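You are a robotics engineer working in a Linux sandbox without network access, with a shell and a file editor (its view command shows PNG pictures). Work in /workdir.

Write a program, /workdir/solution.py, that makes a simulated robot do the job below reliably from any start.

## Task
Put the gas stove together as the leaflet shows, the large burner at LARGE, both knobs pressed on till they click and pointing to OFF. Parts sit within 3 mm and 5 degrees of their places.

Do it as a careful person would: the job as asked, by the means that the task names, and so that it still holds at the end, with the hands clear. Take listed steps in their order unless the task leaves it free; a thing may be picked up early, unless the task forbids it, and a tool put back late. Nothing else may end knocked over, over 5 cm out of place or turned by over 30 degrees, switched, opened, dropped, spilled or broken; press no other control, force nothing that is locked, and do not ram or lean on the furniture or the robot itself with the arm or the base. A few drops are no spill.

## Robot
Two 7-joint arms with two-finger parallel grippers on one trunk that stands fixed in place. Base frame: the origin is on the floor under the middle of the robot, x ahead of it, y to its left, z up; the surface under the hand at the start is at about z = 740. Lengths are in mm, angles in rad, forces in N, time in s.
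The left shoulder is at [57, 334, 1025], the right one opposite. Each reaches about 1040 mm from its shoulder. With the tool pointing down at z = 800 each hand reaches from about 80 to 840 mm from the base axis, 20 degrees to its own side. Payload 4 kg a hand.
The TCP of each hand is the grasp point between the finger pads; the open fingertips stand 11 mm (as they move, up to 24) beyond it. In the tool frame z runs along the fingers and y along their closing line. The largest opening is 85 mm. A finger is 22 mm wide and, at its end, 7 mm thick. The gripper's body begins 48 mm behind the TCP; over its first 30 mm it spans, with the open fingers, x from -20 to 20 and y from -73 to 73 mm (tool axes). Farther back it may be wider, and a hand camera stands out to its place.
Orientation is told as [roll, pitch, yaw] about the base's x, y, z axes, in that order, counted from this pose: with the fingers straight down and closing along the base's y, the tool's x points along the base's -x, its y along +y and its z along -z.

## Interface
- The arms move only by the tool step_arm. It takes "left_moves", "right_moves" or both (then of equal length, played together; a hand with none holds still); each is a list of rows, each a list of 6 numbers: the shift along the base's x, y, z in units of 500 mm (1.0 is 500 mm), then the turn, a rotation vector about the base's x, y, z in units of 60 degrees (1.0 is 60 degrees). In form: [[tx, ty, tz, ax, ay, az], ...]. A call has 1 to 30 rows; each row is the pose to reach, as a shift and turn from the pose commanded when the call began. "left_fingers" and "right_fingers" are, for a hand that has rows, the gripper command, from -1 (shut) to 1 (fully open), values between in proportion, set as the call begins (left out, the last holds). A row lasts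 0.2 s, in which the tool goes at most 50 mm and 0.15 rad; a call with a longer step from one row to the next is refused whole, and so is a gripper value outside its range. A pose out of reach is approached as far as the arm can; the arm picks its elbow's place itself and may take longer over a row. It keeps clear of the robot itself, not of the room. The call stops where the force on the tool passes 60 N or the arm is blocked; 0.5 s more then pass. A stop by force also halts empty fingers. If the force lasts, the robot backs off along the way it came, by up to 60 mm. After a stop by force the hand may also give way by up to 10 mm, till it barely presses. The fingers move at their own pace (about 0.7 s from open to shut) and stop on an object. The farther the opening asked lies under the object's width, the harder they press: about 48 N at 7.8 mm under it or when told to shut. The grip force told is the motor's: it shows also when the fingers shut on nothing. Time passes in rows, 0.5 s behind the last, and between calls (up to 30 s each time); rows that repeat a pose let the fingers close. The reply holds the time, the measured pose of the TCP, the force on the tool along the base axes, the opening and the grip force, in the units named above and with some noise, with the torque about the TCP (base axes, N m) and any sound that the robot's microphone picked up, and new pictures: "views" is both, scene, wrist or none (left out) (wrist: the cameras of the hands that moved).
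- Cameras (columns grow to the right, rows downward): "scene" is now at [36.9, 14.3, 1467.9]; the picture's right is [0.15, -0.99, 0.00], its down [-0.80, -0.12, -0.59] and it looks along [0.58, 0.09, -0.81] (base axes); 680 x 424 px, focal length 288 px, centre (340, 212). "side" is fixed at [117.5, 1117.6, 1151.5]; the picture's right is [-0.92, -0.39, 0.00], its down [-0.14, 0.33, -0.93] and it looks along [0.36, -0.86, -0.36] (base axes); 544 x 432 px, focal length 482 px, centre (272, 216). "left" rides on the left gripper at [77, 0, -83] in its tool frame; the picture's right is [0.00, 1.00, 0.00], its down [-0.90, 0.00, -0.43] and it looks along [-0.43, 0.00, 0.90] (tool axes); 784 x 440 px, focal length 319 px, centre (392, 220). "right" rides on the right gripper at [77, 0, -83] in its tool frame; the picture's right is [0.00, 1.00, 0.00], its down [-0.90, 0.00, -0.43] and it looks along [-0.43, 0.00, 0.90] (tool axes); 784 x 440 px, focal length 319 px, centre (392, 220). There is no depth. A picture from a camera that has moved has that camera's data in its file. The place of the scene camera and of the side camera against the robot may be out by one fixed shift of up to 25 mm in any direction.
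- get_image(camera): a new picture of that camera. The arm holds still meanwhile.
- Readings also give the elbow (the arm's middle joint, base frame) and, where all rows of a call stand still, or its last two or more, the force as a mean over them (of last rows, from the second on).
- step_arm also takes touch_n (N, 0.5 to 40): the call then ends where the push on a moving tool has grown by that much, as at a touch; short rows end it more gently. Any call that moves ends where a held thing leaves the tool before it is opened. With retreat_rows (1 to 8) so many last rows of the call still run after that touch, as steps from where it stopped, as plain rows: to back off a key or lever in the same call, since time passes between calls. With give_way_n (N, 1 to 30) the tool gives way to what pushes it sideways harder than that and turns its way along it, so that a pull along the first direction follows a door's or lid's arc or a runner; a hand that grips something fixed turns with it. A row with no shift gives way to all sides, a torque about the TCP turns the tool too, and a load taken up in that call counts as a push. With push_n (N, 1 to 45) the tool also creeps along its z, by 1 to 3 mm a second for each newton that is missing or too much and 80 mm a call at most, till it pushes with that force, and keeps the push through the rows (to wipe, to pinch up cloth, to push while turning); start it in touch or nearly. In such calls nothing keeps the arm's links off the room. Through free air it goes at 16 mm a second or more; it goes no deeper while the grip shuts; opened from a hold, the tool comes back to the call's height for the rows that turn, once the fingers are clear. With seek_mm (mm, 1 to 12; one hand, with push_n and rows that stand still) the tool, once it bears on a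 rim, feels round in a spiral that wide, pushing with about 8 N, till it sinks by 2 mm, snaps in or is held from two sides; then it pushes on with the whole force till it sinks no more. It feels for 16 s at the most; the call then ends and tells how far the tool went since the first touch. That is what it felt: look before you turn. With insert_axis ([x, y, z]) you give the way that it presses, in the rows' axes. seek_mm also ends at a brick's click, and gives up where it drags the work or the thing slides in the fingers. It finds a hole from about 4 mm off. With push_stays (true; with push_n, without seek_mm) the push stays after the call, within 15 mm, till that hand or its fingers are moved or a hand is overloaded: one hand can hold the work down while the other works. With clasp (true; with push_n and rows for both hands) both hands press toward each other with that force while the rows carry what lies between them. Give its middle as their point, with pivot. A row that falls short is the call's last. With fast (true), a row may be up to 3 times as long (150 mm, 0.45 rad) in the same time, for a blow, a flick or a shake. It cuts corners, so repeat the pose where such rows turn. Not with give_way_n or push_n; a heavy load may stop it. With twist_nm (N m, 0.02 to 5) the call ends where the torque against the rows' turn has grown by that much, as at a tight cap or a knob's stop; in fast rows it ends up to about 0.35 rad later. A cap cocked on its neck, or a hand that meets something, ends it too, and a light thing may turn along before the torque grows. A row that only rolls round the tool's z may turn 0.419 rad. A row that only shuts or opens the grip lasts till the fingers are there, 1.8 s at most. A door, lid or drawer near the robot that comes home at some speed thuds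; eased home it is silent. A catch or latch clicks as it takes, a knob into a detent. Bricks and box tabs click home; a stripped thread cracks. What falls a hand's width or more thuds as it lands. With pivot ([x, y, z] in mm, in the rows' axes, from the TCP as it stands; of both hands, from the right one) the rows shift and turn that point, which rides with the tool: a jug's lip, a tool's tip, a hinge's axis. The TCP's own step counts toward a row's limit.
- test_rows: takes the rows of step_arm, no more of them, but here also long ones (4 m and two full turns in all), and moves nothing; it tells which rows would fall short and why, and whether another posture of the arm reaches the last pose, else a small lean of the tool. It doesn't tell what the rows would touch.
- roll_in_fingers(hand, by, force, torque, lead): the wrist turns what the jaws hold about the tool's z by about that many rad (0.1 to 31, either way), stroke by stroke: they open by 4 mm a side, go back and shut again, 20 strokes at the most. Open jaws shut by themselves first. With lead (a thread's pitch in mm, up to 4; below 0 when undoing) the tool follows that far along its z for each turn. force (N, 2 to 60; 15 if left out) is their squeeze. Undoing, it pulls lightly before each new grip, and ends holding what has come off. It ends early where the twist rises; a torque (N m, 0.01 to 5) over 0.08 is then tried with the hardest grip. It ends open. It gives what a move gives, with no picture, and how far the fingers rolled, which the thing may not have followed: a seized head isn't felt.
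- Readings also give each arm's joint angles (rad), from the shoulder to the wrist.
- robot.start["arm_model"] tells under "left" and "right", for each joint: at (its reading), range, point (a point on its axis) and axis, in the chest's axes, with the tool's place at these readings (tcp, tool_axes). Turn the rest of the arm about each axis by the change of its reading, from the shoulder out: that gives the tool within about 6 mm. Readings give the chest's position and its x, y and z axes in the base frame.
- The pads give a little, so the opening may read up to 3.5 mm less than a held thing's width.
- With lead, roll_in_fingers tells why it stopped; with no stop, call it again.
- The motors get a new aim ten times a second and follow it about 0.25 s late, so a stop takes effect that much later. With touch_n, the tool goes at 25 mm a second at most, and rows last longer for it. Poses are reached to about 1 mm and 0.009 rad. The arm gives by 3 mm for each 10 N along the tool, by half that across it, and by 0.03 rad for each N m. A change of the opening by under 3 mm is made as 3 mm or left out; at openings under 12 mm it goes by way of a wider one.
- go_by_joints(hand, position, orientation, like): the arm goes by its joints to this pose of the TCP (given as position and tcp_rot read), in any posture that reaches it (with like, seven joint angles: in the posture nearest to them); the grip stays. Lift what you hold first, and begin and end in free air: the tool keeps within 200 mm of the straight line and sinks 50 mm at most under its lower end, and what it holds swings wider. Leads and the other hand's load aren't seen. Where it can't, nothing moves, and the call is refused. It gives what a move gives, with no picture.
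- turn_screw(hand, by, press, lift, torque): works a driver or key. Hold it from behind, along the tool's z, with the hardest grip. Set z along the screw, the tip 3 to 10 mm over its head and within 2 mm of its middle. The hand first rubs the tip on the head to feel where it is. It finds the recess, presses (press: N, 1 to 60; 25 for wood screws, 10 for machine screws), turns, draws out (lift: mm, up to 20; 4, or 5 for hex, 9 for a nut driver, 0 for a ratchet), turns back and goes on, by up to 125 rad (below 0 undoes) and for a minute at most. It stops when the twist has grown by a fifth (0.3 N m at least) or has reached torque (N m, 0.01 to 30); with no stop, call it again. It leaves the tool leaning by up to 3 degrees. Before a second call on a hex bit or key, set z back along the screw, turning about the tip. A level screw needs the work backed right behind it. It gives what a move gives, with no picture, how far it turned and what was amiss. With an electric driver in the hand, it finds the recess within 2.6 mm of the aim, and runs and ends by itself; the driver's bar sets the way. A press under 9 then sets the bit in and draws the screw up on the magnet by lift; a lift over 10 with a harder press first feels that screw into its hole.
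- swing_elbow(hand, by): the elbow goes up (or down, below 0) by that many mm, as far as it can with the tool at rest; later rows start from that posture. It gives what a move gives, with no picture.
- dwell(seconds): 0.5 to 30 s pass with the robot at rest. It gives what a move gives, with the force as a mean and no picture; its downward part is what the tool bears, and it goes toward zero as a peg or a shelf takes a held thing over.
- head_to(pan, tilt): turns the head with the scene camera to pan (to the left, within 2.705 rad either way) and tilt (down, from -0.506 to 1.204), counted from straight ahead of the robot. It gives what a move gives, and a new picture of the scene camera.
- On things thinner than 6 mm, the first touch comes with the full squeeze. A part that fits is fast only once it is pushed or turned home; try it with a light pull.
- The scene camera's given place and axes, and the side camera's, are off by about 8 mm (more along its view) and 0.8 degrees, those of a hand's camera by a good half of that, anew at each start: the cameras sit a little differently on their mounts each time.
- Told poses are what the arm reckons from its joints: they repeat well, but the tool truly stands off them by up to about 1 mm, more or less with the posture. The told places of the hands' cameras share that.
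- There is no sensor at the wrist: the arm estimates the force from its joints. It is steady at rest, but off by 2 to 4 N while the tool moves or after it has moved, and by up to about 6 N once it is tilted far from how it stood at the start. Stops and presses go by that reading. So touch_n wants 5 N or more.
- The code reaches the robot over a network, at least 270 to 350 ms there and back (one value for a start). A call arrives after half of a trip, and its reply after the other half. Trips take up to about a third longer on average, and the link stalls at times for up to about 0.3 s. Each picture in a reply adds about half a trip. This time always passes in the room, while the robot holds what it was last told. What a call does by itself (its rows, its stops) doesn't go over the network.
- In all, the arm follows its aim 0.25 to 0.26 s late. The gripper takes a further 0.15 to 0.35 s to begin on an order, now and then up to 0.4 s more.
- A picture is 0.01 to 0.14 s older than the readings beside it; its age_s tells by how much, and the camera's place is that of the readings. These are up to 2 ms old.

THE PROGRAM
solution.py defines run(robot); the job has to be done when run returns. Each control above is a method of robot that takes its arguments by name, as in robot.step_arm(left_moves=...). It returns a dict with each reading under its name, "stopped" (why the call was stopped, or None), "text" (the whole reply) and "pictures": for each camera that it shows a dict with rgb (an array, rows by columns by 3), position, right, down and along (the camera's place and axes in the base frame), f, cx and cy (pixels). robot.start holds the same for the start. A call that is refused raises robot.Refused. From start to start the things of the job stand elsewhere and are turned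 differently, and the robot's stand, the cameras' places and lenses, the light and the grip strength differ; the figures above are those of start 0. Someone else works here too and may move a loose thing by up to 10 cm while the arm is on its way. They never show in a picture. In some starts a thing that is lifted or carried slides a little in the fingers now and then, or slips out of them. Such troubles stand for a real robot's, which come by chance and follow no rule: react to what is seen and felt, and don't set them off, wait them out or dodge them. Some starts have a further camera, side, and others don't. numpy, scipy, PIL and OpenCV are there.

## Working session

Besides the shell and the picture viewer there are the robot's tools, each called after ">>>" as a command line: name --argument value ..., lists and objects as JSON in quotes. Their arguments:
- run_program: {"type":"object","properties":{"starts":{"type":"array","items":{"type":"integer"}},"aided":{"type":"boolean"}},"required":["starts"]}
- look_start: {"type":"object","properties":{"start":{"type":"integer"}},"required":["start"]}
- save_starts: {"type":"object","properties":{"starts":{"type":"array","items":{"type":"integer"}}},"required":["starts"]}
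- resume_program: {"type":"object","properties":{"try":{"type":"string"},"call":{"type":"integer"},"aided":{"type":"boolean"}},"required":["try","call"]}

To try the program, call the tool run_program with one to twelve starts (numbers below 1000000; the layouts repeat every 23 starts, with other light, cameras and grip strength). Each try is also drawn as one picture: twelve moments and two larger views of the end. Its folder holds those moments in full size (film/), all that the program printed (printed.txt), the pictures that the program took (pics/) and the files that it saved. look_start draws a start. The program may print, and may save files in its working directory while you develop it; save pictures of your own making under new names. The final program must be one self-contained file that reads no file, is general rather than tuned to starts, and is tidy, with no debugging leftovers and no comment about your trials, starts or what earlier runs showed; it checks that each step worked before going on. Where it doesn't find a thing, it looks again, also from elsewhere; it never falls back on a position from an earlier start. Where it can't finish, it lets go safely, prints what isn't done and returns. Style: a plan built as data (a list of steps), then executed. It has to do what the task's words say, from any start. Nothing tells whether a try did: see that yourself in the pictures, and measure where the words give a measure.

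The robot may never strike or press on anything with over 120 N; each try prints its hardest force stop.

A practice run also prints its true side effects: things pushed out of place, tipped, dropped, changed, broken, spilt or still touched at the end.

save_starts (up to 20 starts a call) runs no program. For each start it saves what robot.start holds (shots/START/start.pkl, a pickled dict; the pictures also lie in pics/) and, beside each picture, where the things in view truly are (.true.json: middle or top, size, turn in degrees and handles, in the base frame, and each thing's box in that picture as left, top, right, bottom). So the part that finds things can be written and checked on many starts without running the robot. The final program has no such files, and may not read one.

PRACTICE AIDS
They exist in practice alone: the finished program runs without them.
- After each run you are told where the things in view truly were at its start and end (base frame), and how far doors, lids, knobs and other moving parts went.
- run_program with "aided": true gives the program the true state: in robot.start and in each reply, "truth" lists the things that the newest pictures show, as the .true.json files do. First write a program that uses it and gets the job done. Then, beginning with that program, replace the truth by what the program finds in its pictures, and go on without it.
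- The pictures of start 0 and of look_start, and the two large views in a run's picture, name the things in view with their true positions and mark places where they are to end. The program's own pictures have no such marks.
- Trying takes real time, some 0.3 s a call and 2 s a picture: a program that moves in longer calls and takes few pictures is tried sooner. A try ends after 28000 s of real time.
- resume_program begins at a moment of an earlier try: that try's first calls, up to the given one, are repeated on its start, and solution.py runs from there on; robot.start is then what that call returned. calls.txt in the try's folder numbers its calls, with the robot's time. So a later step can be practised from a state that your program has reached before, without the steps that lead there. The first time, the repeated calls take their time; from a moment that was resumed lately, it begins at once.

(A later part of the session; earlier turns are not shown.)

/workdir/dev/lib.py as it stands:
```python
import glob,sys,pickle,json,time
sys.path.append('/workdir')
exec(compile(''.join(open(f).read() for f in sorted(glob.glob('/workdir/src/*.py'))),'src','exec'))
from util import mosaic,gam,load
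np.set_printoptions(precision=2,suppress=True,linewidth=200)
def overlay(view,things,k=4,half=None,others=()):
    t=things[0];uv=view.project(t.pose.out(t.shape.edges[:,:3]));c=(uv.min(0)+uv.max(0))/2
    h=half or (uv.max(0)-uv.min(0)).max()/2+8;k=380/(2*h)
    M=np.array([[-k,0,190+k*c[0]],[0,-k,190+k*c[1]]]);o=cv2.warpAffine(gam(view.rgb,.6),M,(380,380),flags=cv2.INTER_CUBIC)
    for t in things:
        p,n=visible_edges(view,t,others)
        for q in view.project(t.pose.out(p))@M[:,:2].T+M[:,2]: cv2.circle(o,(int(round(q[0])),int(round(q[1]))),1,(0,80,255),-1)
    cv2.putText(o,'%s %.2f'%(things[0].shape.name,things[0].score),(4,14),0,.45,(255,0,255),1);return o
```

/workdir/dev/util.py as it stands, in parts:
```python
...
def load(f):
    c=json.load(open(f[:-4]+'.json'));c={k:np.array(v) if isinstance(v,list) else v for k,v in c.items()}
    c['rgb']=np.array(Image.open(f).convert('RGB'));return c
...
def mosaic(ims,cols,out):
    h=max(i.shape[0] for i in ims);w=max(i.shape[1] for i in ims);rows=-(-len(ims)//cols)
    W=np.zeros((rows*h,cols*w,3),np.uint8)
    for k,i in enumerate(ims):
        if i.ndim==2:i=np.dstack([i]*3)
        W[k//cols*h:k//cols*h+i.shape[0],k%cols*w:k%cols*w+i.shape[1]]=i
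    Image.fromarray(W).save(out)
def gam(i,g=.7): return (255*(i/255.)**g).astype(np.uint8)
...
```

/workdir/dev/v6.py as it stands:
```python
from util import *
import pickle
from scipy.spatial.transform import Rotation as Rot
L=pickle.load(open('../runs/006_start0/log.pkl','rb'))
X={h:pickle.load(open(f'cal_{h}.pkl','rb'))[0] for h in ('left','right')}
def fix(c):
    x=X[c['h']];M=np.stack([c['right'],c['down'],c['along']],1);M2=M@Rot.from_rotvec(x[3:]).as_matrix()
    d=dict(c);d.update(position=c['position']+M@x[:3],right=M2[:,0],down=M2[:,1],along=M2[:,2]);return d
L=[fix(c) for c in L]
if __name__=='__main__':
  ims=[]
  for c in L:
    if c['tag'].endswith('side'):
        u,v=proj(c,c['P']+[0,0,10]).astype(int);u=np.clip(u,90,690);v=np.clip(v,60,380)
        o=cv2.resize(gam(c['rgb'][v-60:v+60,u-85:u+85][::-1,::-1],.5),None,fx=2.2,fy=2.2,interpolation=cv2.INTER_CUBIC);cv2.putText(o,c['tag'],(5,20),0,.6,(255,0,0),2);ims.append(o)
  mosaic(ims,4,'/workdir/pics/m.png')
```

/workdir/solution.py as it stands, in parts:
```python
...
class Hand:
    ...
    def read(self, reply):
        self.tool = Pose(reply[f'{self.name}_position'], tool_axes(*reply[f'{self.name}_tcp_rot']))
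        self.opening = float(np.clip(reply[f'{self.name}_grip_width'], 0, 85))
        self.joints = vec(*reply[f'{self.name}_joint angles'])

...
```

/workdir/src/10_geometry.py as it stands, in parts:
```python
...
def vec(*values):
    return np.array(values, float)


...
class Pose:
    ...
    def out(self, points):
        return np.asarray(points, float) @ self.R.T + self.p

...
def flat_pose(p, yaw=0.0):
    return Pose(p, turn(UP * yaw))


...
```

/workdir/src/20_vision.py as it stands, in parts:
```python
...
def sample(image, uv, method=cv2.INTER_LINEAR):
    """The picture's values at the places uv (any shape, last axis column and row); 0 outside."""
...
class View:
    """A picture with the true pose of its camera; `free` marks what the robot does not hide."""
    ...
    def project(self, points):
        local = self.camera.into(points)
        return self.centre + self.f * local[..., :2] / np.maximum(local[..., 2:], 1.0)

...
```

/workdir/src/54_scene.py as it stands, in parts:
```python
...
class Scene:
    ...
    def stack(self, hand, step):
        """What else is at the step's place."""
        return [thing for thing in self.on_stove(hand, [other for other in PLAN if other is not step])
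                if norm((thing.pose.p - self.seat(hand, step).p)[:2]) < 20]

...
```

View /workdir/pics/m.png

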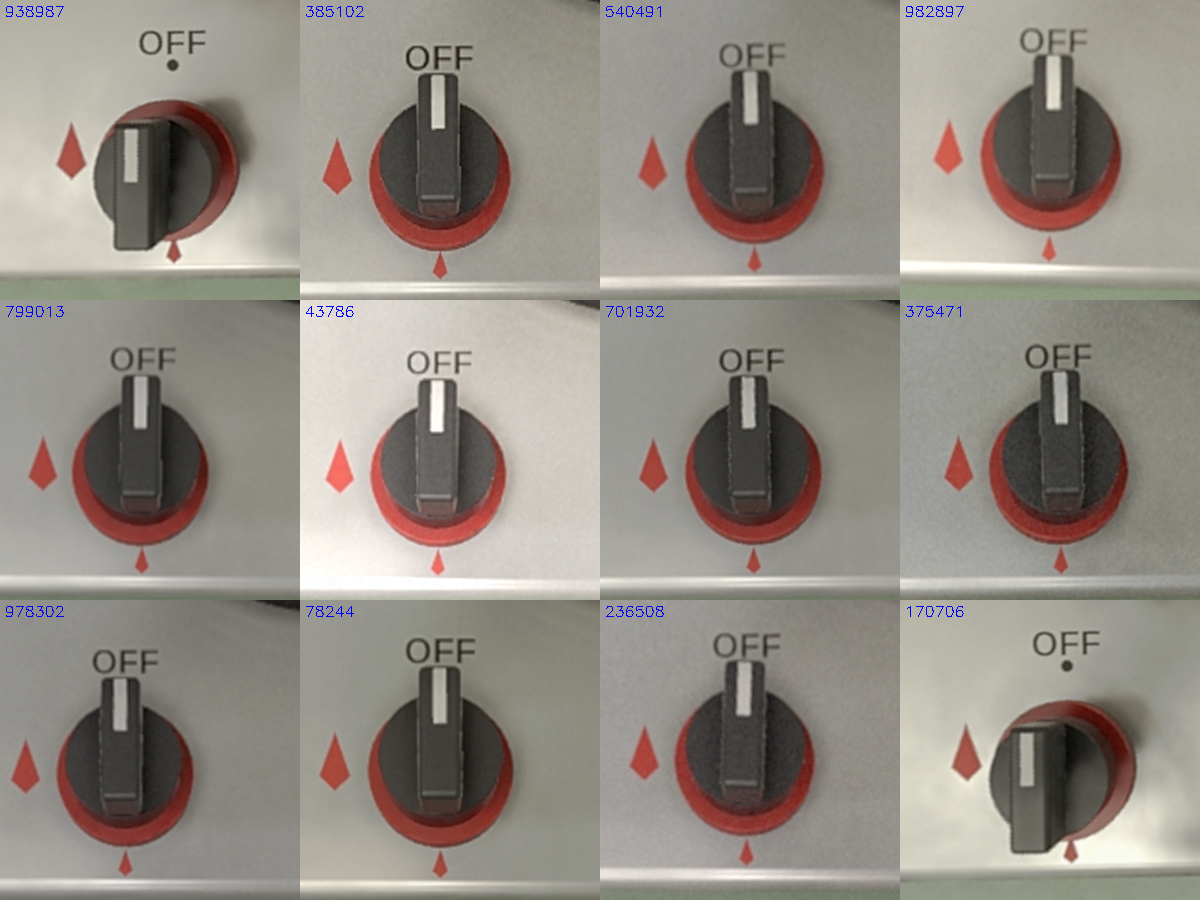

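>>> run_program --starts '[230001,460002,690003,920004,115005,345006,575007,805008,23009,46010,69011]'

```text
start 230001: the program ran to its end; ended at 1307 s after 541 calls; force stops 0; side effects: none; picture: runs/025_start230001/film.png
truly, at the start (base frame, mm): gas stove middle [452.0, -117.0, 785.0], turned -90.0 degrees; drip tray middle [361.0, 310.0, 747.0], turned 168.0 degrees; large burner cup middle [549.0, 531.0, 757.0], turned 106.0 degrees; large flame ring middle [407.0, -700.0, 747.0], turned 85.0 degrees; centre burner middle [715.0, 332.0, 757.0], turned 110.0 degrees; pan support middle [561.0, 292.0, 773.0], turned -97.0 degrees; large burner lid middle [565.0, 435.0, 745.0], turned -90.0 degrees; knob ring middle [702.0, 206.0, 744.0], turned 13.0 degrees; drip tray middle [324.0, -518.0, 747.0], turned 90.0 degrees; small burner cup middle [304.0, -723.0, 757.0], turned -75.0 degrees; small flame ring middle [374.0, 459.0, 747.0], turned -85.0 degrees; centre burner middle [689.0, -444.0, 757.0], turned 106.0 degrees; pan support middle [563.0, -488.0, 773.0], turned -91.0 degrees; small burner lid middle [600.0, -630.0, 745.0], turned -166.0 degrees; knob ring middle [513.0, -736.0, 744.0], turned -142.0 degrees; stove knob middle [684.0, 518.0, 754.0], turned 37.0 degrees
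truly, at the end (base frame, mm): gas stove middle [452.0, -117.0, 785.0], turned -90.0 degrees; drip tray middle [471.0, 18.0, 817.0], turned 169.0 degrees; large burner cup middle [471.0, 17.0, 830.0], turned 25.0 degrees; large flame ring middle [471.0, 17.0, 839.0], turned 87.0 degrees; centre burner middle [471.0, 17.0, 849.0], turned 110.0 degrees; pan support middle [471.0, 17.0, 843.0], turned -90.0 degrees; large burner lid middle [472.0, 17.0, 846.0], turned -90.0 degrees; knob ring middle [328.0, -57.0, 814.0], turned 12.0 degrees; drip tray middle [469.0, -252.0, 817.0], turned 93.0 degrees; small burner cup middle [469.0, -253.0, 830.0], turned -75.0 degrees; small flame ring middle [469.0, -253.0, 839.0], turned -52.0 degrees; centre burner middle [469.0, -253.0, 849.0], turned 105.0 degrees; pan support middle [469.0, -252.0, 843.0], turned -90.0 degrees; small burner lid middle [469.0, -253.0, 846.0], turned -166.0 degrees; knob ring middle [327.0, -176.0, 814.0], turned -68.0 degrees; stove knob middle [327.0, -56.0, 832.0], turned -90.0 degrees
At the large burner cup at LARGE: the large burner cup slipped out of the fingers.
At the large burner cup at LARGE: the large burner cup slipped out of the fingers.
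At the large burner cup at LARGE: the large burner cup slipped out of the fingers.
At the large burner cup at LARGE: the large burner cup is not where it was seen.
At the knob at LARGE: the knob slipped out of the fingers.
At the knob at SMALL: the knob at SMALL does not sit right.
The stove is put together.

start 460002: the program ran to its end; ended at 814 s after 339 calls; force stops 0; side effects: none; picture: runs/025_start460002/film.png
truly, at the start (base frame, mm): gas stove middle [498.0, 94.0, 785.0], turned -89.0 degrees; drip tray middle [328.0, 486.0, 747.0], turned -88.0 degrees; large burner cup middle [521.0, 626.0, 757.0], turned -23.0 degrees; large flame ring middle [421.0, -428.0, 747.0], turned 53.0 degrees; centre burner middle [781.0, 432.0, 757.0], turned -126.0 degrees; pan support middle [531.0, 467.0, 773.0], turned -88.0 degrees; large burner lid middle [622.0, 621.0, 745.0], turned 0.0 degrees; knob ring middle [428.0, 616.0, 744.0], turned 36.0 degrees; drip tray middle [332.0, -278.0, 747.0], turned -93.0 degrees; small burner cup middle [330.0, -530.0, 757.0], turned -10.0 degrees; small flame ring middle [673.0, 434.0, 747.0], turned -137.0 degrees; centre burner middle [707.0, -223.0, 757.0], turned 30.0 degrees; pan support middle [545.0, -278.0, 773.0], turned -90.0 degrees; small burner lid middle [577.0, -443.0, 745.0], turned 102.0 degrees; knob ring middle [714.0, -304.0, 744.0], turned -112.0 degrees; stove knob middle [740.0, 621.0, 754.0], turned -135.0 degrees
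truly, at the end (base frame, mm): gas stove middle [498.0, 94.0, 785.0], turned -89.0 degrees; drip tray middle [512.0, 229.0, 817.0], turned -85.0 degrees; large burner cup middle [512.0, 229.0, 830.0], turned -21.0 degrees; large flame ring middle [513.0, 229.0, 839.0], turned 25.0 degrees; centre burner middle [512.0, 228.0, 849.0], turned -124.0 degrees; pan support middle [512.0, 228.0, 843.0], turned -89.0 degrees; large burner lid middle [512.0, 229.0, 846.0], turned 2.0 degrees; knob ring middle [372.0, 150.0, 814.0], turned -8.0 degrees; drip tray middle [520.0, -41.0, 817.0], turned -90.0 degrees; small burner cup middle [520.0, -40.0, 830.0], turned -9.0 degrees; small flame ring middle [520.0, -41.0, 839.0], turned -133.0 degrees; centre burner middle [520.0, -40.0, 849.0], turned 32.0 degrees; pan support middle [520.0, -40.0, 843.0], turned -88.0 degrees; small burner lid middle [520.0, -41.0, 846.0], turned 103.0 degrees; knob ring middle [375.0, 31.0, 814.0], turned -96.0 degrees; stove knob middle [371.0, 151.0, 832.0], turned -88.0 degrees
The stove is put together.

start 690003: the program ran to its end; ended at 820 s after 350 calls; force stops 0; side effects: none; picture: runs/025_start690003/film.png
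truly, at the start (base frame, mm): gas stove middle [513.0, -50.0, 785.0], turned -90.0 degrees; drip tray middle [419.0, 325.0, 747.0], turned 94.0 degrees; large burner cup middle [397.0, 554.0, 757.0], turned 5.0 degrees; large flame ring middle [480.0, -658.0, 747.0], turned 126.0 degrees; centre burner middle [717.0, 192.0, 757.0], turned -65.0 degrees; pan support middle [604.0, 312.0, 773.0], turned -91.0 degrees; large burner lid middle [698.0, 589.0, 745.0], turned -94.0 degrees; knob ring middle [697.0, 496.0, 744.0], turned 160.0 degrees; drip tray middle [413.0, -407.0, 747.0], turned -175.0 degrees; small burner cup middle [353.0, -644.0, 757.0], turned -5.0 degrees; small flame ring middle [510.0, 475.0, 747.0], turned 121.0 degrees; centre burner middle [877.0, -425.0, 757.0], turned -143.0 degrees; pan support middle [595.0, -428.0, 773.0], turned -90.0 degrees; small burner lid middle [461.0, -556.0, 745.0], turned -180.0 degrees; knob ring middle [781.0, -421.0, 744.0], turned -52.0 degrees; stove knob middle [842.0, 202.0, 754.0], turned -94.0 degrees
truly, at the end (base frame, mm): gas stove middle [513.0, -50.0, 785.0], turned -90.0 degrees; drip tray middle [530.0, 85.0, 817.0], turned 97.0 degrees; large burner cup middle [531.0, 85.0, 830.0], turned 4.0 degrees; large flame ring middle [531.0, 85.0, 839.0], turned 127.0 degrees; centre burner middle [531.0, 85.0, 849.0], turned -64.0 degrees; pan support middle [530.0, 85.0, 843.0], turned -90.0 degrees; large burner lid middle [531.0, 84.0, 846.0], turned -93.0 degrees; knob ring middle [388.0, 10.0, 814.0], turned 130.0 degrees; drip tray middle [531.0, -185.0, 817.0], turned -173.0 degrees; small burner cup middle [530.0, -185.0, 830.0], turned -5.0 degrees; small flame ring middle [530.0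, -186.0, 839.0], turned 120.0 degrees; centre burner middle [530.0, -185.0, 849.0], turned -83.0 degrees; pan support middle [531.0, -185.0, 843.0], turned -90.0 degrees; small burner lid middle [530.0, -185.0, 846.0], turned -180.0 degrees; knob ring middle [387.0, -110.0, 814.0], turned -52.0 degrees; stove knob middle [387.0, 10.0, 832.0], turned -90.0 degrees
The stove is put together.

start 920004: the program ran to its end; ended at 925 s after 374 calls; force stops 0; side effects: none; picture: runs/025_start920004/film.png
truly, at the start (base frame, mm): gas stove middle [508.0, -55.0, 785.0], turned -92.0 degrees; drip tray middle [380.0, 311.0, 747.0], turned -84.0 degrees; large burner cup middle [308.0, 516.0, 757.0], turned -42.0 degrees; large flame ring middle [500.0, -647.0, 747.0], turned -44.0 degrees; centre burner middle [878.0, 186.0, 757.0], turned -147.0 degrees; pan support middle [583.0, 337.0, 773.0], turned -89.0 degrees; large burner lid middle [658.0, 563.0, 745.0], turned 89.0 degrees; knob ring middle [735.0, 254.0, 744.0], turned 148.0 degrees; drip tray middle [395.0, -422.0, 747.0], turned -90.0 degrees; small burner cup middle [357.0, -600.0, 757.0], turned 36.0 degrees; small flame ring middle [414.0, 512.0, 747.0], turned 33.0 degrees; centre burner middle [746.0, -350.0, 757.0], turned 47.0 degrees; pan support middle [591.0, -449.0, 773.0], turned -93.0 degrees; small burner lid middle [838.0, -555.0, 745.0], turned -179.0 degrees; knob ring middle [884.0, -341.0, 744.0], turned 44.0 degrees; stove knob middle [737.0, 392.0, 754.0], turned -111.0 degrees
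truly, at the end (base frame, mm): gas stove middle [508.0, -55.0, 785.0], turned -92.0 degrees; drip tray middle [530.0, 79.0, 817.0], turned -88.0 degrees; large burner cup middle [531.0, 80.0, 830.0], turned -44.0 degrees; large flame ring middle [530.0, 80.0, 839.0], turned -46.0 degrees; centre burner middle [530.0, 80.0, 849.0], turned -164.0 degrees; pan support middle [529.0, 78.0, 843.0], turned -92.0 degrees; large burner lid middle [531.0, 80.0, 846.0], turned 87.0 degrees; knob ring middle [385.0, 9.0, 814.0], turned 146.0 degrees; drip tray middle [521.0, -190.0, 817.0], turned -91.0 degrees; small burner cup middle [521.0, -191.0, 830.0], turned 34.0 degrees; small flame ring middle [520.0, -191.0, 839.0], turned 30.0 degrees; centre burner middle [521.0, -191.0, 849.0], turned 45.0 degrees; pan support middle [521.0, -190.0, 843.0], turned -92.0 degrees; small burner lid middle [520.0, -190.0, 846.0], turned 179.0 degrees; knob ring middle [381.0, -111.0, 814.0], turned -152.0 degrees; stove knob middle [385.0, 9.0, 832.0], turned -92.0 degrees
At the drip tray at SMALL: the fingers did not get hold of the drip tray.
The stove is put together.

start 115005: the program ran to its end; ended at 878 s after 365 calls; force stops 0; side effects: none; picture: runs/025_start115005/film.png
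truly, at the start (base frame, mm): gas stove middle [494.0, 15.0, 785.0], turned -90.0 degrees; drip tray middle [338.0, 405.0, 747.0], turned -93.0 degrees; large burner cup middle [478.0, 629.0, 757.0], turned -85.0 degrees; large flame ring middle [471.0, -595.0, 747.0], turned 74.0 degrees; centre burner middle [754.0, 362.0, 757.0], turned 50.0 degrees; pan support middle [574.0, 380.0, 773.0], turned -85.0 degrees; large burner lid middle [600.0, 565.0, 745.0], turned 9.0 degrees; knob ring middle [397.0, 576.0, 744.0], turned -169.0 degrees; drip tray middle [342.0, -450.0, 747.0], turned 92.0 degrees; small burner cup middle [328.0, -599.0, 757.0], turned -173.0 degrees; small flame ring middle [261.0, 557.0, 747.0], turned -140.0 degrees; centre burner middle [587.0, -292.0, 757.0], turned -35.0 degrees; pan support middle [526.0, -412.0, 773.0], turned -88.0 degrees; small burner lid middle [772.0, -499.0, 745.0], turned -103.0 degrees; knob ring middle [753.0, -380.0, 744.0], turned 177.0 degrees; stove knob middle [772.0, 507.0, 754.0], turned 154.0 degrees
truly, at the end (base frame, mm): gas stove middle [494.0, 15.0, 785.0], turned -90.0 degrees; drip tray middle [512.0, 150.0, 817.0], turned -93.0 degrees; large burner cup middle [512.0, 150.0, 830.0], turned -85.0 degrees; large flame ring middle [511.0, 150.0, 839.0], turned 74.0 degrees; centre burner middle [512.0, 150.0, 849.0], turned 50.0 degrees; pan support middle [513.0, 150.0, 843.0], turned -90.0 degrees; large burner lid middle [511.0, 150.0, 846.0], turned 8.0 degrees; knob ring middle [369.0, 74.0, 814.0], turned 147.0 degrees; drip tray middle [513.0, -120.0, 817.0], turned 94.0 degrees; small burner cup middle [512.0, -120.0, 830.0], turned -173.0 degrees; small flame ring middle [513.0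, -120.0, 839.0], turned -141.0 degrees; centre burner middle [512.0, -119.0, 849.0], turned -35.0 degrees; pan support middle [512.0, -120.0, 843.0], turned -90.0 degrees; small burner lid middle [512.0, -119.0, 846.0], turned -103.0 degrees; knob ring middle [369.0, -45.0, 814.0], turned -168.0 degrees; stove knob middle [369.0, 74.0, 832.0], turned -90.0 degrees
At the large flame ring at LARGE: the fingers did not get hold of the large flame ring.
The stove is put together.

start 345006: the program ran to its end; ended at 828 s after 355 calls; force stops 0; side effects: none; picture: runs/025_start345006/film.png
truly, at the start (base frame, mm): gas stove middle [439.0, -49.0, 785.0], turned -93.0 degrees; drip tray middle [366.0, 325.0, 747.0], turned -90.0 degrees; large burner cup middle [301.0, 496.0, 757.0], turned -137.0 degrees; large flame ring middle [448.0, -619.0, 747.0], turned -153.0 degrees; centre burner middle [733.0, 299.0, 757.0], turned 14.0 degrees; pan support middle [545.0, 328.0, 773.0], turned -90.0 degrees; large burner lid middle [778.0, 455.0, 745.0], turned 75.0 degrees; knob ring middle [468.0, 521.0, 744.0], turned -7.0 degrees; drip tray middle [348.0, -450.0, 747.0], turned 18.0 degrees; small burner cup middle [331.0, -679.0, 757.0], turned -93.0 degrees; small flame ring middle [679.0, 558.0, 747.0], turned -144.0 degrees; centre burner middle [793.0, -281.0, 757.0], turned 24.0 degrees; pan support middle [548.0, -475.0, 773.0], turned -90.0 degrees; small burner lid middle [671.0, -679.0, 745.0], turned -68.0 degrees; knob ring middle [794.0, -412.0, 744.0], turned -65.0 degrees; stove knob middle [593.0, 507.0, 754.0], turned -142.0 degrees
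truly, at the end (base frame, mm): gas stove middle [439.0, -49.0, 785.0], turned -93.0 degrees; drip tray middle [463.0, 86.0, 817.0], turned -89.0 degrees; large burner cup middle [464.0, 85.0, 830.0], turned -141.0 degrees; large flame ring middle [464.0, 86.0, 839.0], turned -153.0 degrees; centre burner middle [463.0, 85.0, 849.0], turned 11.0 degrees; pan support middle [463.0, 85.0, 843.0], turned -93.0 degrees; large burner lid middle [463.0, 85.0, 846.0], turned 72.0 degrees; knob ring middle [317.0, 18.0, 814.0], turned -55.0 degrees; drip tray middle [450.0, -184.0, 817.0], turned 15.0 degrees; small burner cup middle [449.0, -184.0, 830.0], turned -96.0 degrees; small flame ring middle [450.0, -185.0, 839.0], turned -147.0 degrees; centre burner middle [449.0, -184.0, 849.0], turned 21.0 degrees; pan support middle [450.0, -184.0, 843.0], turned -93.0 degrees; small burner lid middle [449.0, -184.0, 846.0], turned -70.0 degrees; knob ring middle [311.0, -102.0, 814.0], turned -69.0 degrees; stove knob middle [316.0, 18.0, 832.0], turned -92.0 degrees
The stove is put together.

start 575007: the program ran to its end; ended at 873 s after 376 calls; force stops 0; side effects: none; picture: runs/025_start575007/film.png
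truly, at the start (base frame, mm): gas stove middle [449.0, 49.0, 785.0], turned -91.0 degrees; drip tray middle [346.0, 446.0, 747.0], turned -90.0 degrees; large burner cup middle [292.0, 597.0, 757.0], turned -155.0 degrees; large flame ring middle [705.0, -530.0, 747.0], turned 17.0 degrees; centre burner middle [658.0, 416.0, 757.0], turned 169.0 degrees; pan support middle [526.0, 459.0, 773.0], turned -90.0 degrees; large burner lid middle [441.0, 661.0, 745.0], turned 47.0 degrees; knob ring middle [562.0, 615.0, 744.0], turned 101.0 degrees; drip tray middle [314.0, -321.0, 747.0], turned 172.0 degrees; small burner cup middle [363.0, -526.0, 757.0], turned -149.0 degrees; small flame ring middle [737.0, 456.0, 747.0], turned 175.0 degrees; centre burner middle [807.0, -188.0, 757.0], turned 176.0 degrees; pan support middle [515.0, -372.0, 773.0], turned -80.0 degrees; small burner lid middle [521.0, -574.0, 745.0], turned -37.0 degrees; knob ring middle [812.0, -271.0, 744.0], turned 68.0 degrees; stove knob middle [708.0, 545.0, 754.0], turned -171.0 degrees
truly, at the end (base frame, mm): gas stove middle [449.0, 49.0, 785.0], turned -91.0 degrees; drip tray middle [467.0, 183.0, 817.0], turned -88.0 degrees; large burner cup middle [469.0, 184.0, 830.0], turned -158.0 degrees; large flame ring middle [469.0, 184.0, 839.0], turned 16.0 degrees; centre burner middle [468.0, 183.0, 849.0], turned 168.0 degrees; pan support middle [468.0, 184.0, 843.0], turned -91.0 degrees; large burner lid middle [468.0, 183.0, 846.0], turned 47.0 degrees; knob ring middle [324.0, 111.0, 814.0], turned 56.0 degrees; drip tray middle [465.0, -86.0, 817.0], turned 176.0 degrees; small burner cup middle [464.0, -86.0, 830.0], turned -149.0 degrees; small flame ring middle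 [464.0, -87.0, 839.0], turned 174.0 degrees; centre burner middle [464.0, -86.0, 849.0], turned 175.0 degrees; pan support middle [465.0, -87.0, 843.0], turned -91.0 degrees; small burner lid middle [465.0, -86.0, 846.0], turned -37.0 degrees; knob ring middle [323.0, -9.0, 814.0], turned 66.0 degrees; stove knob middle [324.0, 111.0, 832.0], turned -91.0 degrees
At the drip tray at SMALL: the place for the drip tray at SMALL does not look as it should.
At the large burner cup at LARGE: the large burner cup is not where it was seen.
The stove is put together.

start 805008: the program ran to its end; ended at 860 s after 359 calls; force stops 0; side effects: none; picture: runs/025_start805008/film.png
truly, at the start (base frame, mm): gas stove middle [475.0, -57.0, 785.0], turned -88.0 degrees; drip tray middle [441.0, 382.0, 747.0], turned -83.0 degrees; large burner cup middle [437.0, 542.0, 757.0], turned -31.0 degrees; large flame ring middle [605.0, -594.0, 747.0], turned 28.0 degrees; centre burner middle [720.0, 174.0, 757.0], turned 75.0 degrees; pan support middle [637.0, 355.0, 773.0], turned -97.0 degrees; large burner lid middle [676.0, 512.0, 745.0], turned -166.0 degrees; knob ring middle [803.0, 325.0, 744.0], turned 168.0 degrees; drip tray middle [371.0, -503.0, 747.0], turned -78.0 degrees; small burner cup middle [448.0, -654.0, 757.0], turned -67.0 degrees; small flame ring middle [538.0, 554.0, 747.0], turned -120.0 degrees; centre burner middle [705.0, -321.0, 757.0], turned 82.0 degrees; pan support middle [566.0, -428.0, 773.0], turned -93.0 degrees; small burner lid middle [840.0, -586.0, 745.0], turned 42.0 degrees; knob ring middle [749.0, -394.0, 744.0], turned 79.0 degrees; stove knob middle [815.0, 434.0, 754.0], turned 102.0 degrees
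truly, at the end (base frame, mm): gas stove middle [475.0, -57.0, 785.0], turned -88.0 degrees; drip tray middle [489.0, 78.0, 817.0], turned -82.0 degrees; large burner cup middle [489.0, 79.0, 830.0], turned -29.0 degrees; large flame ring middle [490.0, 79.0, 839.0], turned 30.0 degrees; centre burner middle [489.0, 79.0, 849.0], turned 77.0 degrees; pan support middle [489.0, 78.0, 843.0], turned -88.0 degrees; large burner lid middle [489.0, 79.0, 846.0], turned -164.0 degrees; knob ring middle [348.0, 0.0, 814.0], turned 169.0 degrees; drip tray middle [496.0, -192.0, 817.0], turned -92.0 degrees; small burner cup middle [497.0, -192.0, 830.0], turned -66.0 degrees; small flame ring middle [498.0, -192.0, 839.0], turned -118.0 degrees; centre burner middle [497.0, -192.0, 849.0], turned 83.0 degrees; pan support middle [495.0, -191.0, 843.0], turned -88.0 degrees; small burner lid middle [497.0, -192.0, 846.0], turned 44.0 degrees; knob ring middle [352.0, -120.0, 814.0], turned 95.0 degrees; stove knob middle [348.0, -1.0, 832.0], turned -88.0 degrees
At the drip tray at LARGE: the fingers did not get hold of the drip tray.
The stove is put together.

start 23009: the program ran to its end; ended at 980 s after 414 calls; force stops 0; side effects: none; picture: runs/025_start23009/film.png
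truly, at the start (base frame, mm): gas stove middle [447.0, -44.0, 785.0], turned -94.0 degrees; drip tray middle [393.0, 338.0, 747.0], turned -83.0 degrees; large burner cup middle [267.0, 480.0, 757.0], turned 83.0 degrees; large flame ring middle [619.0, -677.0, 747.0], turned 158.0 degrees; centre burner middle [664.0, 220.0, 757.0], turned 88.0 degrees; pan support middle [621.0, 343.0, 773.0], turned 83.0 degrees; large burner lid middle [688.0, 515.0, 745.0], turned -105.0 degrees; knob ring middle [518.0, 503.0, 744.0], turned 58.0 degrees; drip tray middle [341.0, -428.0, 747.0], turned -73.0 degrees; small burner cup middle [306.0, -579.0, 757.0], turned 104.0 degrees; small flame ring middle [354.0, 473.0, 747.0], turned -92.0 degrees; centre burner middle [611.0, -370.0, 757.0], turned 125.0 degrees; pan support middle [539.0, -486.0, 773.0], turned -90.0 degrees; small burner lid middle [400.0, -676.0, 745.0], turned 111.0 degrees; knob ring middle [728.0, -429.0, 744.0], turned 54.0 degrees; stove knob middle [795.0, 260.0, 754.0], turned 128.0 degrees
truly, at the end (base frame, mm): gas stove middle [447.0, -44.0, 785.0], turned -94.0 degrees; drip tray middle [474.0, 89.0, 817.0], turned -85.0 degrees; large burner cup middle [475.0, 89.0, 830.0], turned 78.0 degrees; large flame ring middle [474.0, 89.0, 839.0], turned 167.0 degrees; centre burner middle [474.0, 89.0, 849.0], turned 84.0 degrees; pan support middle [474.0, 89.0, 843.0], turned 86.0 degrees; large burner lid middle [475.0, 89.0, 846.0], turned -109.0 degrees; knob ring middle [327.0, 24.0, 814.0], turned 25.0 degrees; drip tray middle [457.0, -180.0, 817.0], turned -75.0 degrees; small burner cup middle [456.0, -180.0, 830.0], turned 100.0 degrees; small flame ring middle [456.0,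 -180.0, 839.0], turned -96.0 degrees; centre burner middle [457.0, -180.0, 849.0], turned 122.0 degrees; pan support middle [456.0, -180.0, 843.0], turned -94.0 degrees; small burner lid middle [457.0, -180.0, 846.0], turned 107.0 degrees; knob ring middle [319.0, -95.0, 814.0], turned 65.0 degrees; stove knob middle [326.0, 24.0, 832.0], turned -94.0 degrees
At the centre burner at SMALL: the centre burner slipped out of the fingers.
At the large flame ring at LARGE: the large flame ring slipped out of the fingers.
At the knob at SMALL: the knob slipped out of the fingers.
The stove is put together.

start 46010: the program ran to its end; ended at 865 s after 371 calls; force stops 0; side effects: none; picture: runs/025_start46010/film.png
truly, at the start (base frame, mm): gas stove middle [505.0, 48.0, 785.0], turned -89.0 degrees; drip tray middle [395.0, 417.0, 747.0], turned -172.0 degrees; large burner cup middle [409.0, 621.0, 757.0], turned 63.0 degrees; large flame ring middle [526.0, -533.0, 747.0], turned -162.0 degrees; centre burner middle [781.0, 348.0, 757.0], turned -35.0 degrees; pan support middle [587.0, 467.0, 773.0], turned -84.0 degrees; large burner lid middle [556.0, 629.0, 745.0], turned 70.0 degrees; knob ring middle [865.0, 312.0, 744.0], turned -144.0 degrees; drip tray middle [364.0, -346.0, 747.0], turned -89.0 degrees; small burner cup middle [361.0, -479.0, 757.0], turned 82.0 degrees; small flame ring middle [300.0, 561.0, 747.0], turned -1.0 degrees; centre burner middle [703.0, -255.0, 757.0], turned -93.0 degrees; pan support middle [555.0, -339.0, 773.0], turned -78.0 degrees; small burner lid middle [731.0, -346.0, 745.0], turned 24.0 degrees; knob ring middle [776.0, -256.0, 744.0], turned -127.0 degrees; stove knob middle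 [779.0, 527.0, 754.0], turned -27.0 degrees
truly, at the end (base frame, mm): gas stove middle [505.0, 48.0, 785.0], turned -89.0 degrees; drip tray middle [521.0, 183.0, 817.0], turned -176.0 degrees; large burner cup middle [521.0, 183.0, 830.0], turned 64.0 degrees; large flame ring middle [521.0, 182.0, 839.0], turned -161.0 degrees; centre burner middle [520.0, 182.0, 849.0], turned -34.0 degrees; pan support middle [521.0, 182.0, 843.0], turned -90.0 degrees; large burner lid middle [520.0, 182.0, 846.0], turned 71.0 degrees; knob ring middle [379.0, 106.0, 814.0], turned 48.0 degrees; drip tray middle [525.0, -88.0, 817.0], turned -87.0 degrees; small burner cup middle [525.0, -87.0, 830.0], turned 83.0 degrees; small flame ring middle [525.0, -86.0, 839.0], turned 0.0 degrees; centre burner middle [525.0, -86.0, 849.0], turned -92.0 degrees; pan support middle [525.0, -87.0, 843.0], turned -89.0 degrees; small burner lid middle [525.0, -86.0, 846.0], turned 25.0 degrees; knob ring middle [381.0, -13.0, 814.0], turned 9.0 degrees; stove knob middle [379.0, 106.0, 832.0], turned -89.0 degrees
At the drip tray at LARGE: the drip tray slipped out of the fingers.
The stove is put together.

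start 69011: the program ran to its end; ended at 942 s after 394 calls; force stops 0; side effects: none; picture: runs/025_start69011/film.png
truly, at the start (base frame, mm): gas stove middle [467.0, 18.0, 785.0], turned -90.0 degrees; drip tray middle [315.0, 413.0, 747.0], turned -92.0 degrees; large burner cup middle [419.0, 606.0, 757.0], turned 32.0 degrees; large flame ring middle [247.0, -539.0, 747.0], turned -102.0 degrees; centre burner middle [859.0, 304.0, 757.0], turned 56.0 degrees; pan support middle [533.0, 408.0, 773.0], turned -95.0 degrees; large burner lid middle [647.0, 571.0, 745.0], turned 104.0 degrees; knob ring middle [700.0, 304.0, 744.0], turned 59.0 degrees; drip tray middle [344.0, -375.0, 747.0], turned -90.0 degrees; small burner cup middle [367.0, -546.0, 757.0], turned 147.0 degrees; small flame ring middle [799.0, 446.0, 747.0], turned 66.0 degrees; centre burner middle [735.0, -335.0, 757.0], turned -14.0 degrees; pan support middle [558.0, -395.0, 773.0], turned -71.0 degrees; small burner lid middle [463.0, -623.0, 745.0], turned -131.0 degrees; knob ring middle [587.0, -569.0, 744.0], turned 159.0 degrees; stove knob middle [728.0, 375.0, 754.0], turned -89.0 degrees
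truly, at the end (base frame, mm): gas stove middle [467.0, 18.0, 785.0], turned -90.0 degrees; drip tray middle [484.0, 153.0, 817.0], turned -91.0 degrees; large burner cup middle [484.0, 153.0, 830.0], turned 33.0 degrees; large flame ring middle [484.0, 153.0, 839.0], turned -101.0 degrees; centre burner middle [484.0, 154.0, 849.0], turned 56.0 degrees; pan support middle [484.0, 152.0, 843.0], turned -90.0 degrees; large burner lid middle [484.0, 154.0, 846.0], turned 104.0 degrees; knob ring middle [342.0, 77.0, 814.0], turned 44.0 degrees; drip tray middle [486.0, -118.0, 817.0], turned -93.0 degrees; small burner cup middle [485.0, -118.0, 830.0], turned 147.0 degrees; small flame ring middle [486.0, -118.0, 839.0], turned 66.0 degrees; centre burner middle [485.0, -118.0, 849.0], turned -14.0 degrees; pan support middle [486.0, -118.0, 843.0], turned -90.0 degrees; small burner lid middle [486.0, -118.0, 846.0], turned -131.0 degrees; knob ring middle [342.0, -43.0, 814.0], turned -155.0 degrees; stove knob middle [341.0, 77.0, 832.0], turned -86.0 degrees
At the drip tray at LARGE: the drip tray slipped out of the fingers.
At the drip tray at SMALL: the drip tray slipped out of the fingers.
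At the large burner cup at LARGE: the large burner cup is not where it was seen.
The stove is put together.
```

```bash
cd /workdir && ls runs/025_start69011/pics/*.png | tail -22 | xargs -n1 basename | tr '\n' ' '; cat > /tmp/k2.py <<'E'
import sys; sys.path[:0]=['/workdir/dev']
from lib import *
fs=sorted(glob.glob('/workdir/runs/025_start69011/pics/*_left.png'))[-14:]
for f in fs: print(f[-12:],View(load(f)).camera.p,View(load(f)).camera.R[:,2])
E
python3 /tmp/k2.py
```

```text
364_left.png 371_left.png 376_left.png 378_left.png 380_left.png 384_left.png 391_left.png 395_right.png 403_right.png 405_right.png 410_right.png 419_right.png 422_left.png 425_left.png 428_left.png 430_left.png 433_right.png 435_right.png 438_left.png 440_left.png 444_right.png 446_right.png 342_left.png [267.4  57.8 976.8] [ 0.42  0.11 -0.9 ]
364_left.png [691.  307.2 909.5] [ 0.21  0.37 -0.9 ]
371_left.png [332.7  63.4 961.4] [ 0.22  0.37 -0.9 ]
376_left.png [302.3  11.5 987.1] [ 0.22  0.37 -0.9 ]
378_left.png [341.8 -64.4 947.3] [-0.    0.78 -0.62]
380_left.png [231.8  76.7 978.6] [ 0.6  0.  -0.8]
384_left.png [450.7  76.9 978.6] [-0.6  0.  -0.8]
391_left.png [ 415.2   57.  1004. ] [-0.41  0.12 -0.9 ]
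422_left.png [ 253.3  -17.5 1076.4] [ 0.33  0.2  -0.92]
425_left.png [ 446.3  -18.4 1077.8] [-0.34  0.19 -0.92]
428_left.png [ 383.9  152.4 1092.3] [ 0.38 -0.   -0.92]
430_left.png [ 533.7   67.1 1092. ] [-0.19  0.33 -0.93]
438_left.png [ 269.2   76.5 1002.3] [ 0.39  0.   -0.92]
440_left.png [ 377.1   15.8 1002.9] [-0.19  0.33 -0.92]
```

```bash
cd /workdir && cat > /tmp/k2.py <<'E'
import sys; sys.path[:0]=['/workdir/dev']
from lib import *
ims=[]
def crop(f,c,a,half,label):
    v=View(load(f));st=flat_pose(c,a);X,Y=np.meshgrid(np.linspace(half,-half,240),np.linspace(half,-half,240),indexing='ij')
    o=gam(sample(v.rgb,v.project(st.out(np.stack([X,Y,0*X],-1))),cv2.INTER_CUBIC),.7).copy();cv2.putText(o,label,(4,16),0,.5,(0,0,255),1);ims.append(o)
for n in (376,380,384,391,438): crop('/workdir/runs/025_start69011/pics/%d_left.png'%n,vec(341,77,846),0,45,'69011 L %d'%n)
for k,(x,y,a) in {230001:(327,-176,0),460002:(375,31,1.5),690003:(387,-110,0),920004:(381,-111,-2),115005:(369,-45,0),345006:(311,-102,-3),575007:(323,-9,-1),805008:(352,-120,2),23009:(319,-95,-4),46010:(381,-13,1),69011:(342,-43,0)}.items():
    crop(sorted(glob.glob('/workdir/runs/025_start%d/pics/*.png'%k))[-1],vec(x+5,y,824),np.radians(a),50,'%d R'%k)
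mosaic(ims,5,'/workdir/pics/m.png')
E
python3 /tmp/k2.py; python3 -c "
import cv2;i=cv2.imread('/workdir/runs/025_start69011/pics/371_left.png')[::-1,::-1][40:300,260:520];cv2.imwrite('/workdir/pics/m2.png',cv2.resize(i,None,fx=2.5,fy=2.5,interpolation=cv2.INTER_CUBIC))"
```

```text
(no output)
```

View /workdir/pics/m.png

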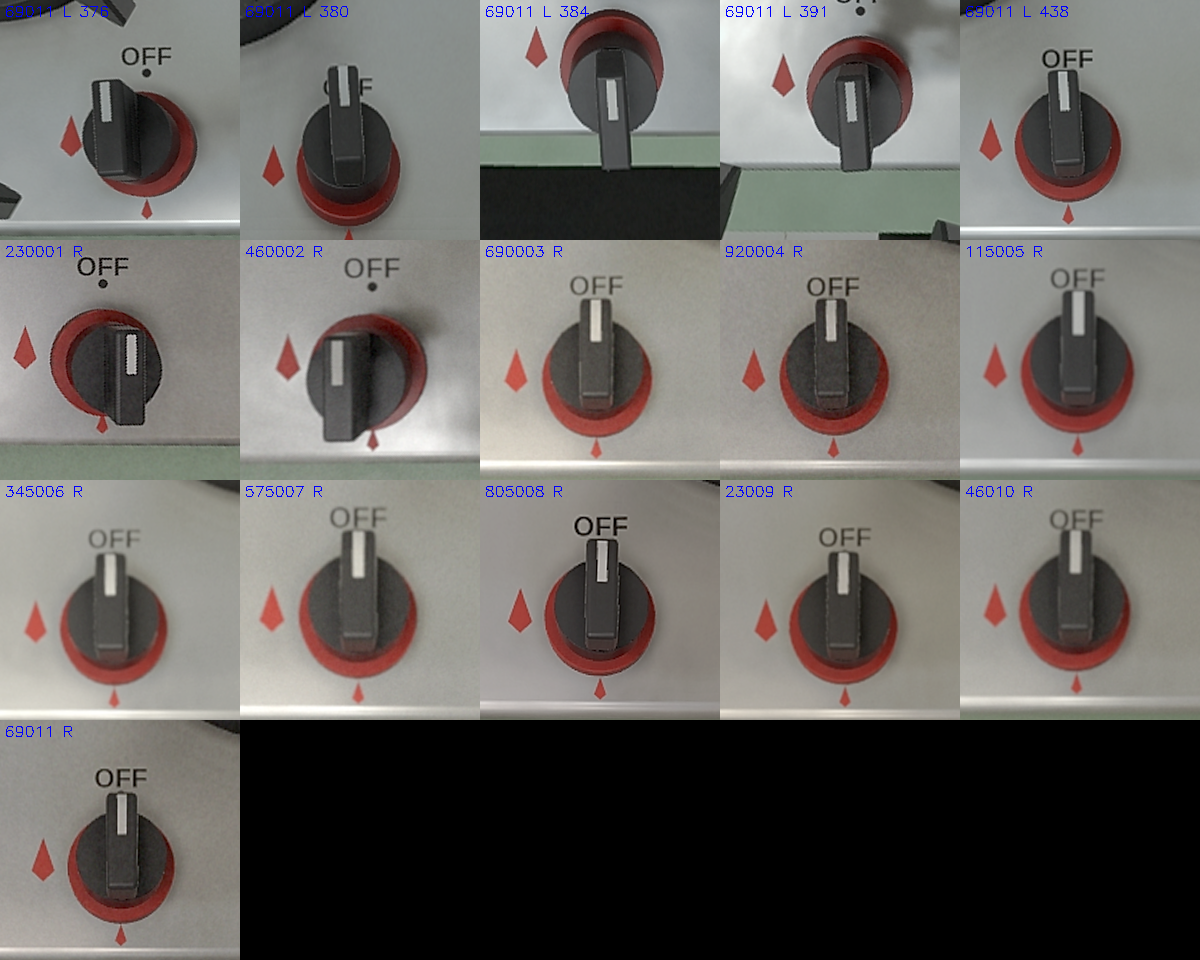

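View /workdir/pics/m2.png

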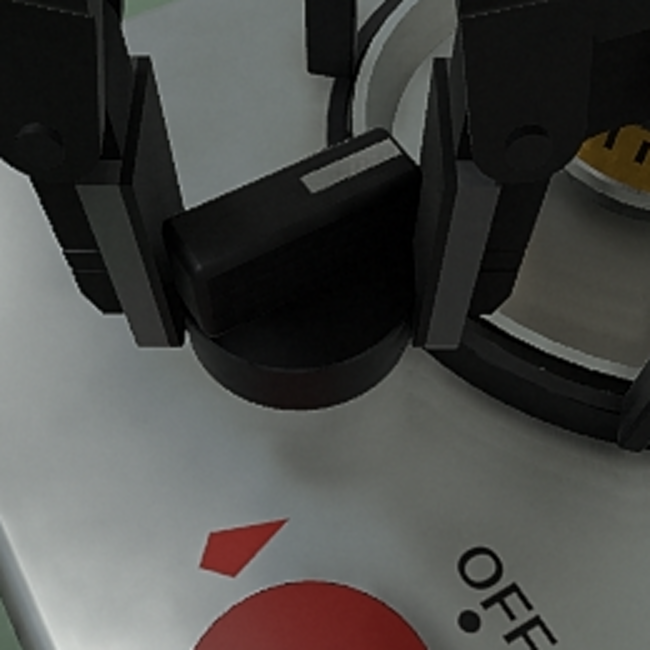

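```bash
cd /workdir && python3 - <<'E'
src=open('/tmp/meas.py').read()
D={230001:"452 -117 -90|471 18 471 17 472 17|328 -57 327 -56|469 -252 469 -253|327 -176|-90 -90 -90",
460002:"498 94 -89|512 229 513 229 512 228|372 150 371 151|520 -41 520 -40|375 31|-89 -88 -88",
690003:"513 -50 -90|530 85 531 85 531 84|388 10 387 10|531 -185 530 -185 530 -186|387 -110|-90 -90 -90",
920004:"508 -55 -92|530 79 531 80 530 80 529 78|385 9|521 -190 521 -191 520 -191 520 -190|381 -111|-92 -92 -92",
115005:"494 15 -90|512 150 511 150 513 150|369 74|513 -120 512 -120 512 -119|369 -45|-90 -90 -90",
345006:"439 -49 -93|463 86 464 85 464 86 463 85|317 18 316 18|450 -184 449 -184 450 -185|311 -102|-93 -93 -92",
575007:"449 49 -91|467 183 469 184 468 183 468 184|324 111|465 -86 464 -86 464 -87 465 -87|323 -9|-91 -91 -91",
805008:"475 -57 -88|489 78 489 79 490 79|348 0 348 -1|496 -192 497 -192 498 -192 495 -191|352 -120|-88 -88 -88",
23009:"447 -44 -94|474 89 475 89|327 24 326 24|457 -180 456 -180|319 -95|86 -94 -94",
46010:"505 48 -89|521 183 521 182 520 182|379 106|525 -88 525 -87 525 -86|381 -13|-90 -89 -89",
69011:"467 18 -90|484 153 484 154 484 152|342 77 341 77|486 -118 485 -118|342 -43|-90 -90 -86"}
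import numpy as np
exec(src[src.index('S={}'):])
E
P="runs/024_*/printed.txt runs/025_*/printed.txt"; for w in slipped "did not get hold" "not where" "does not" "put together" "Not done"; do echo "$w: $(cat $P | grep -c "$w") in $(grep -l "$w" $P | wc -l) tries"; done; cmp solution.py runs/025_start69011/solution.py && cmp solution.py runs/024_start43786/solution.py && echo "same file as tested"; grep -c -E "DEV|pickle|Spy|inject" solution.py
```

```text
230001 [2.7 1.5 1.1 1.1] angle 0.0
460002 [1.7 1.9 2.2 1.7] angle 1.0
690003 [1.1 0.5 1.1 0.5] angle 0.0
920004 [1.8 0.5 0.9 0.7] angle 0.0
115005 [1.5 1.1 1.5 0.5] angle 0.0
345006 [1.2 1.  0.9 0.6] angle 1.0
575007 [2.  0.6 1.1 0.6] angle 0.0
805008 [2.3 1.5 2.2 1.4] angle 0.0
23009 [1.2 1.2 2.  1.4] angle 0.0
46010 [1.5 0.6 1.3 1.3] angle 1.0
69011 [1.1 1.1 1.8 1.1] angle 4.0
slipped: 21 in 10 tries
did not get hold: 5 in 5 tries
not where: 7 in 7 tries
does not: 2 in 2 tries
put together: 23 in 23 tries
Not done: 0 in 0 tries
same file as tested
0
```

```bash
cd /workdir && cmp solution.py backup/final_024.py && echo identical && wc -l solution.py && python3 -c "import ast;ast.parse(open('solution.py').read());print('parses')" && grep -nE "open\(|imread|imwrite|pickle|np\.load|np\.save|truth|DEV" solution.py | head
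```

```text
identical
2321 solution.py
parses
```

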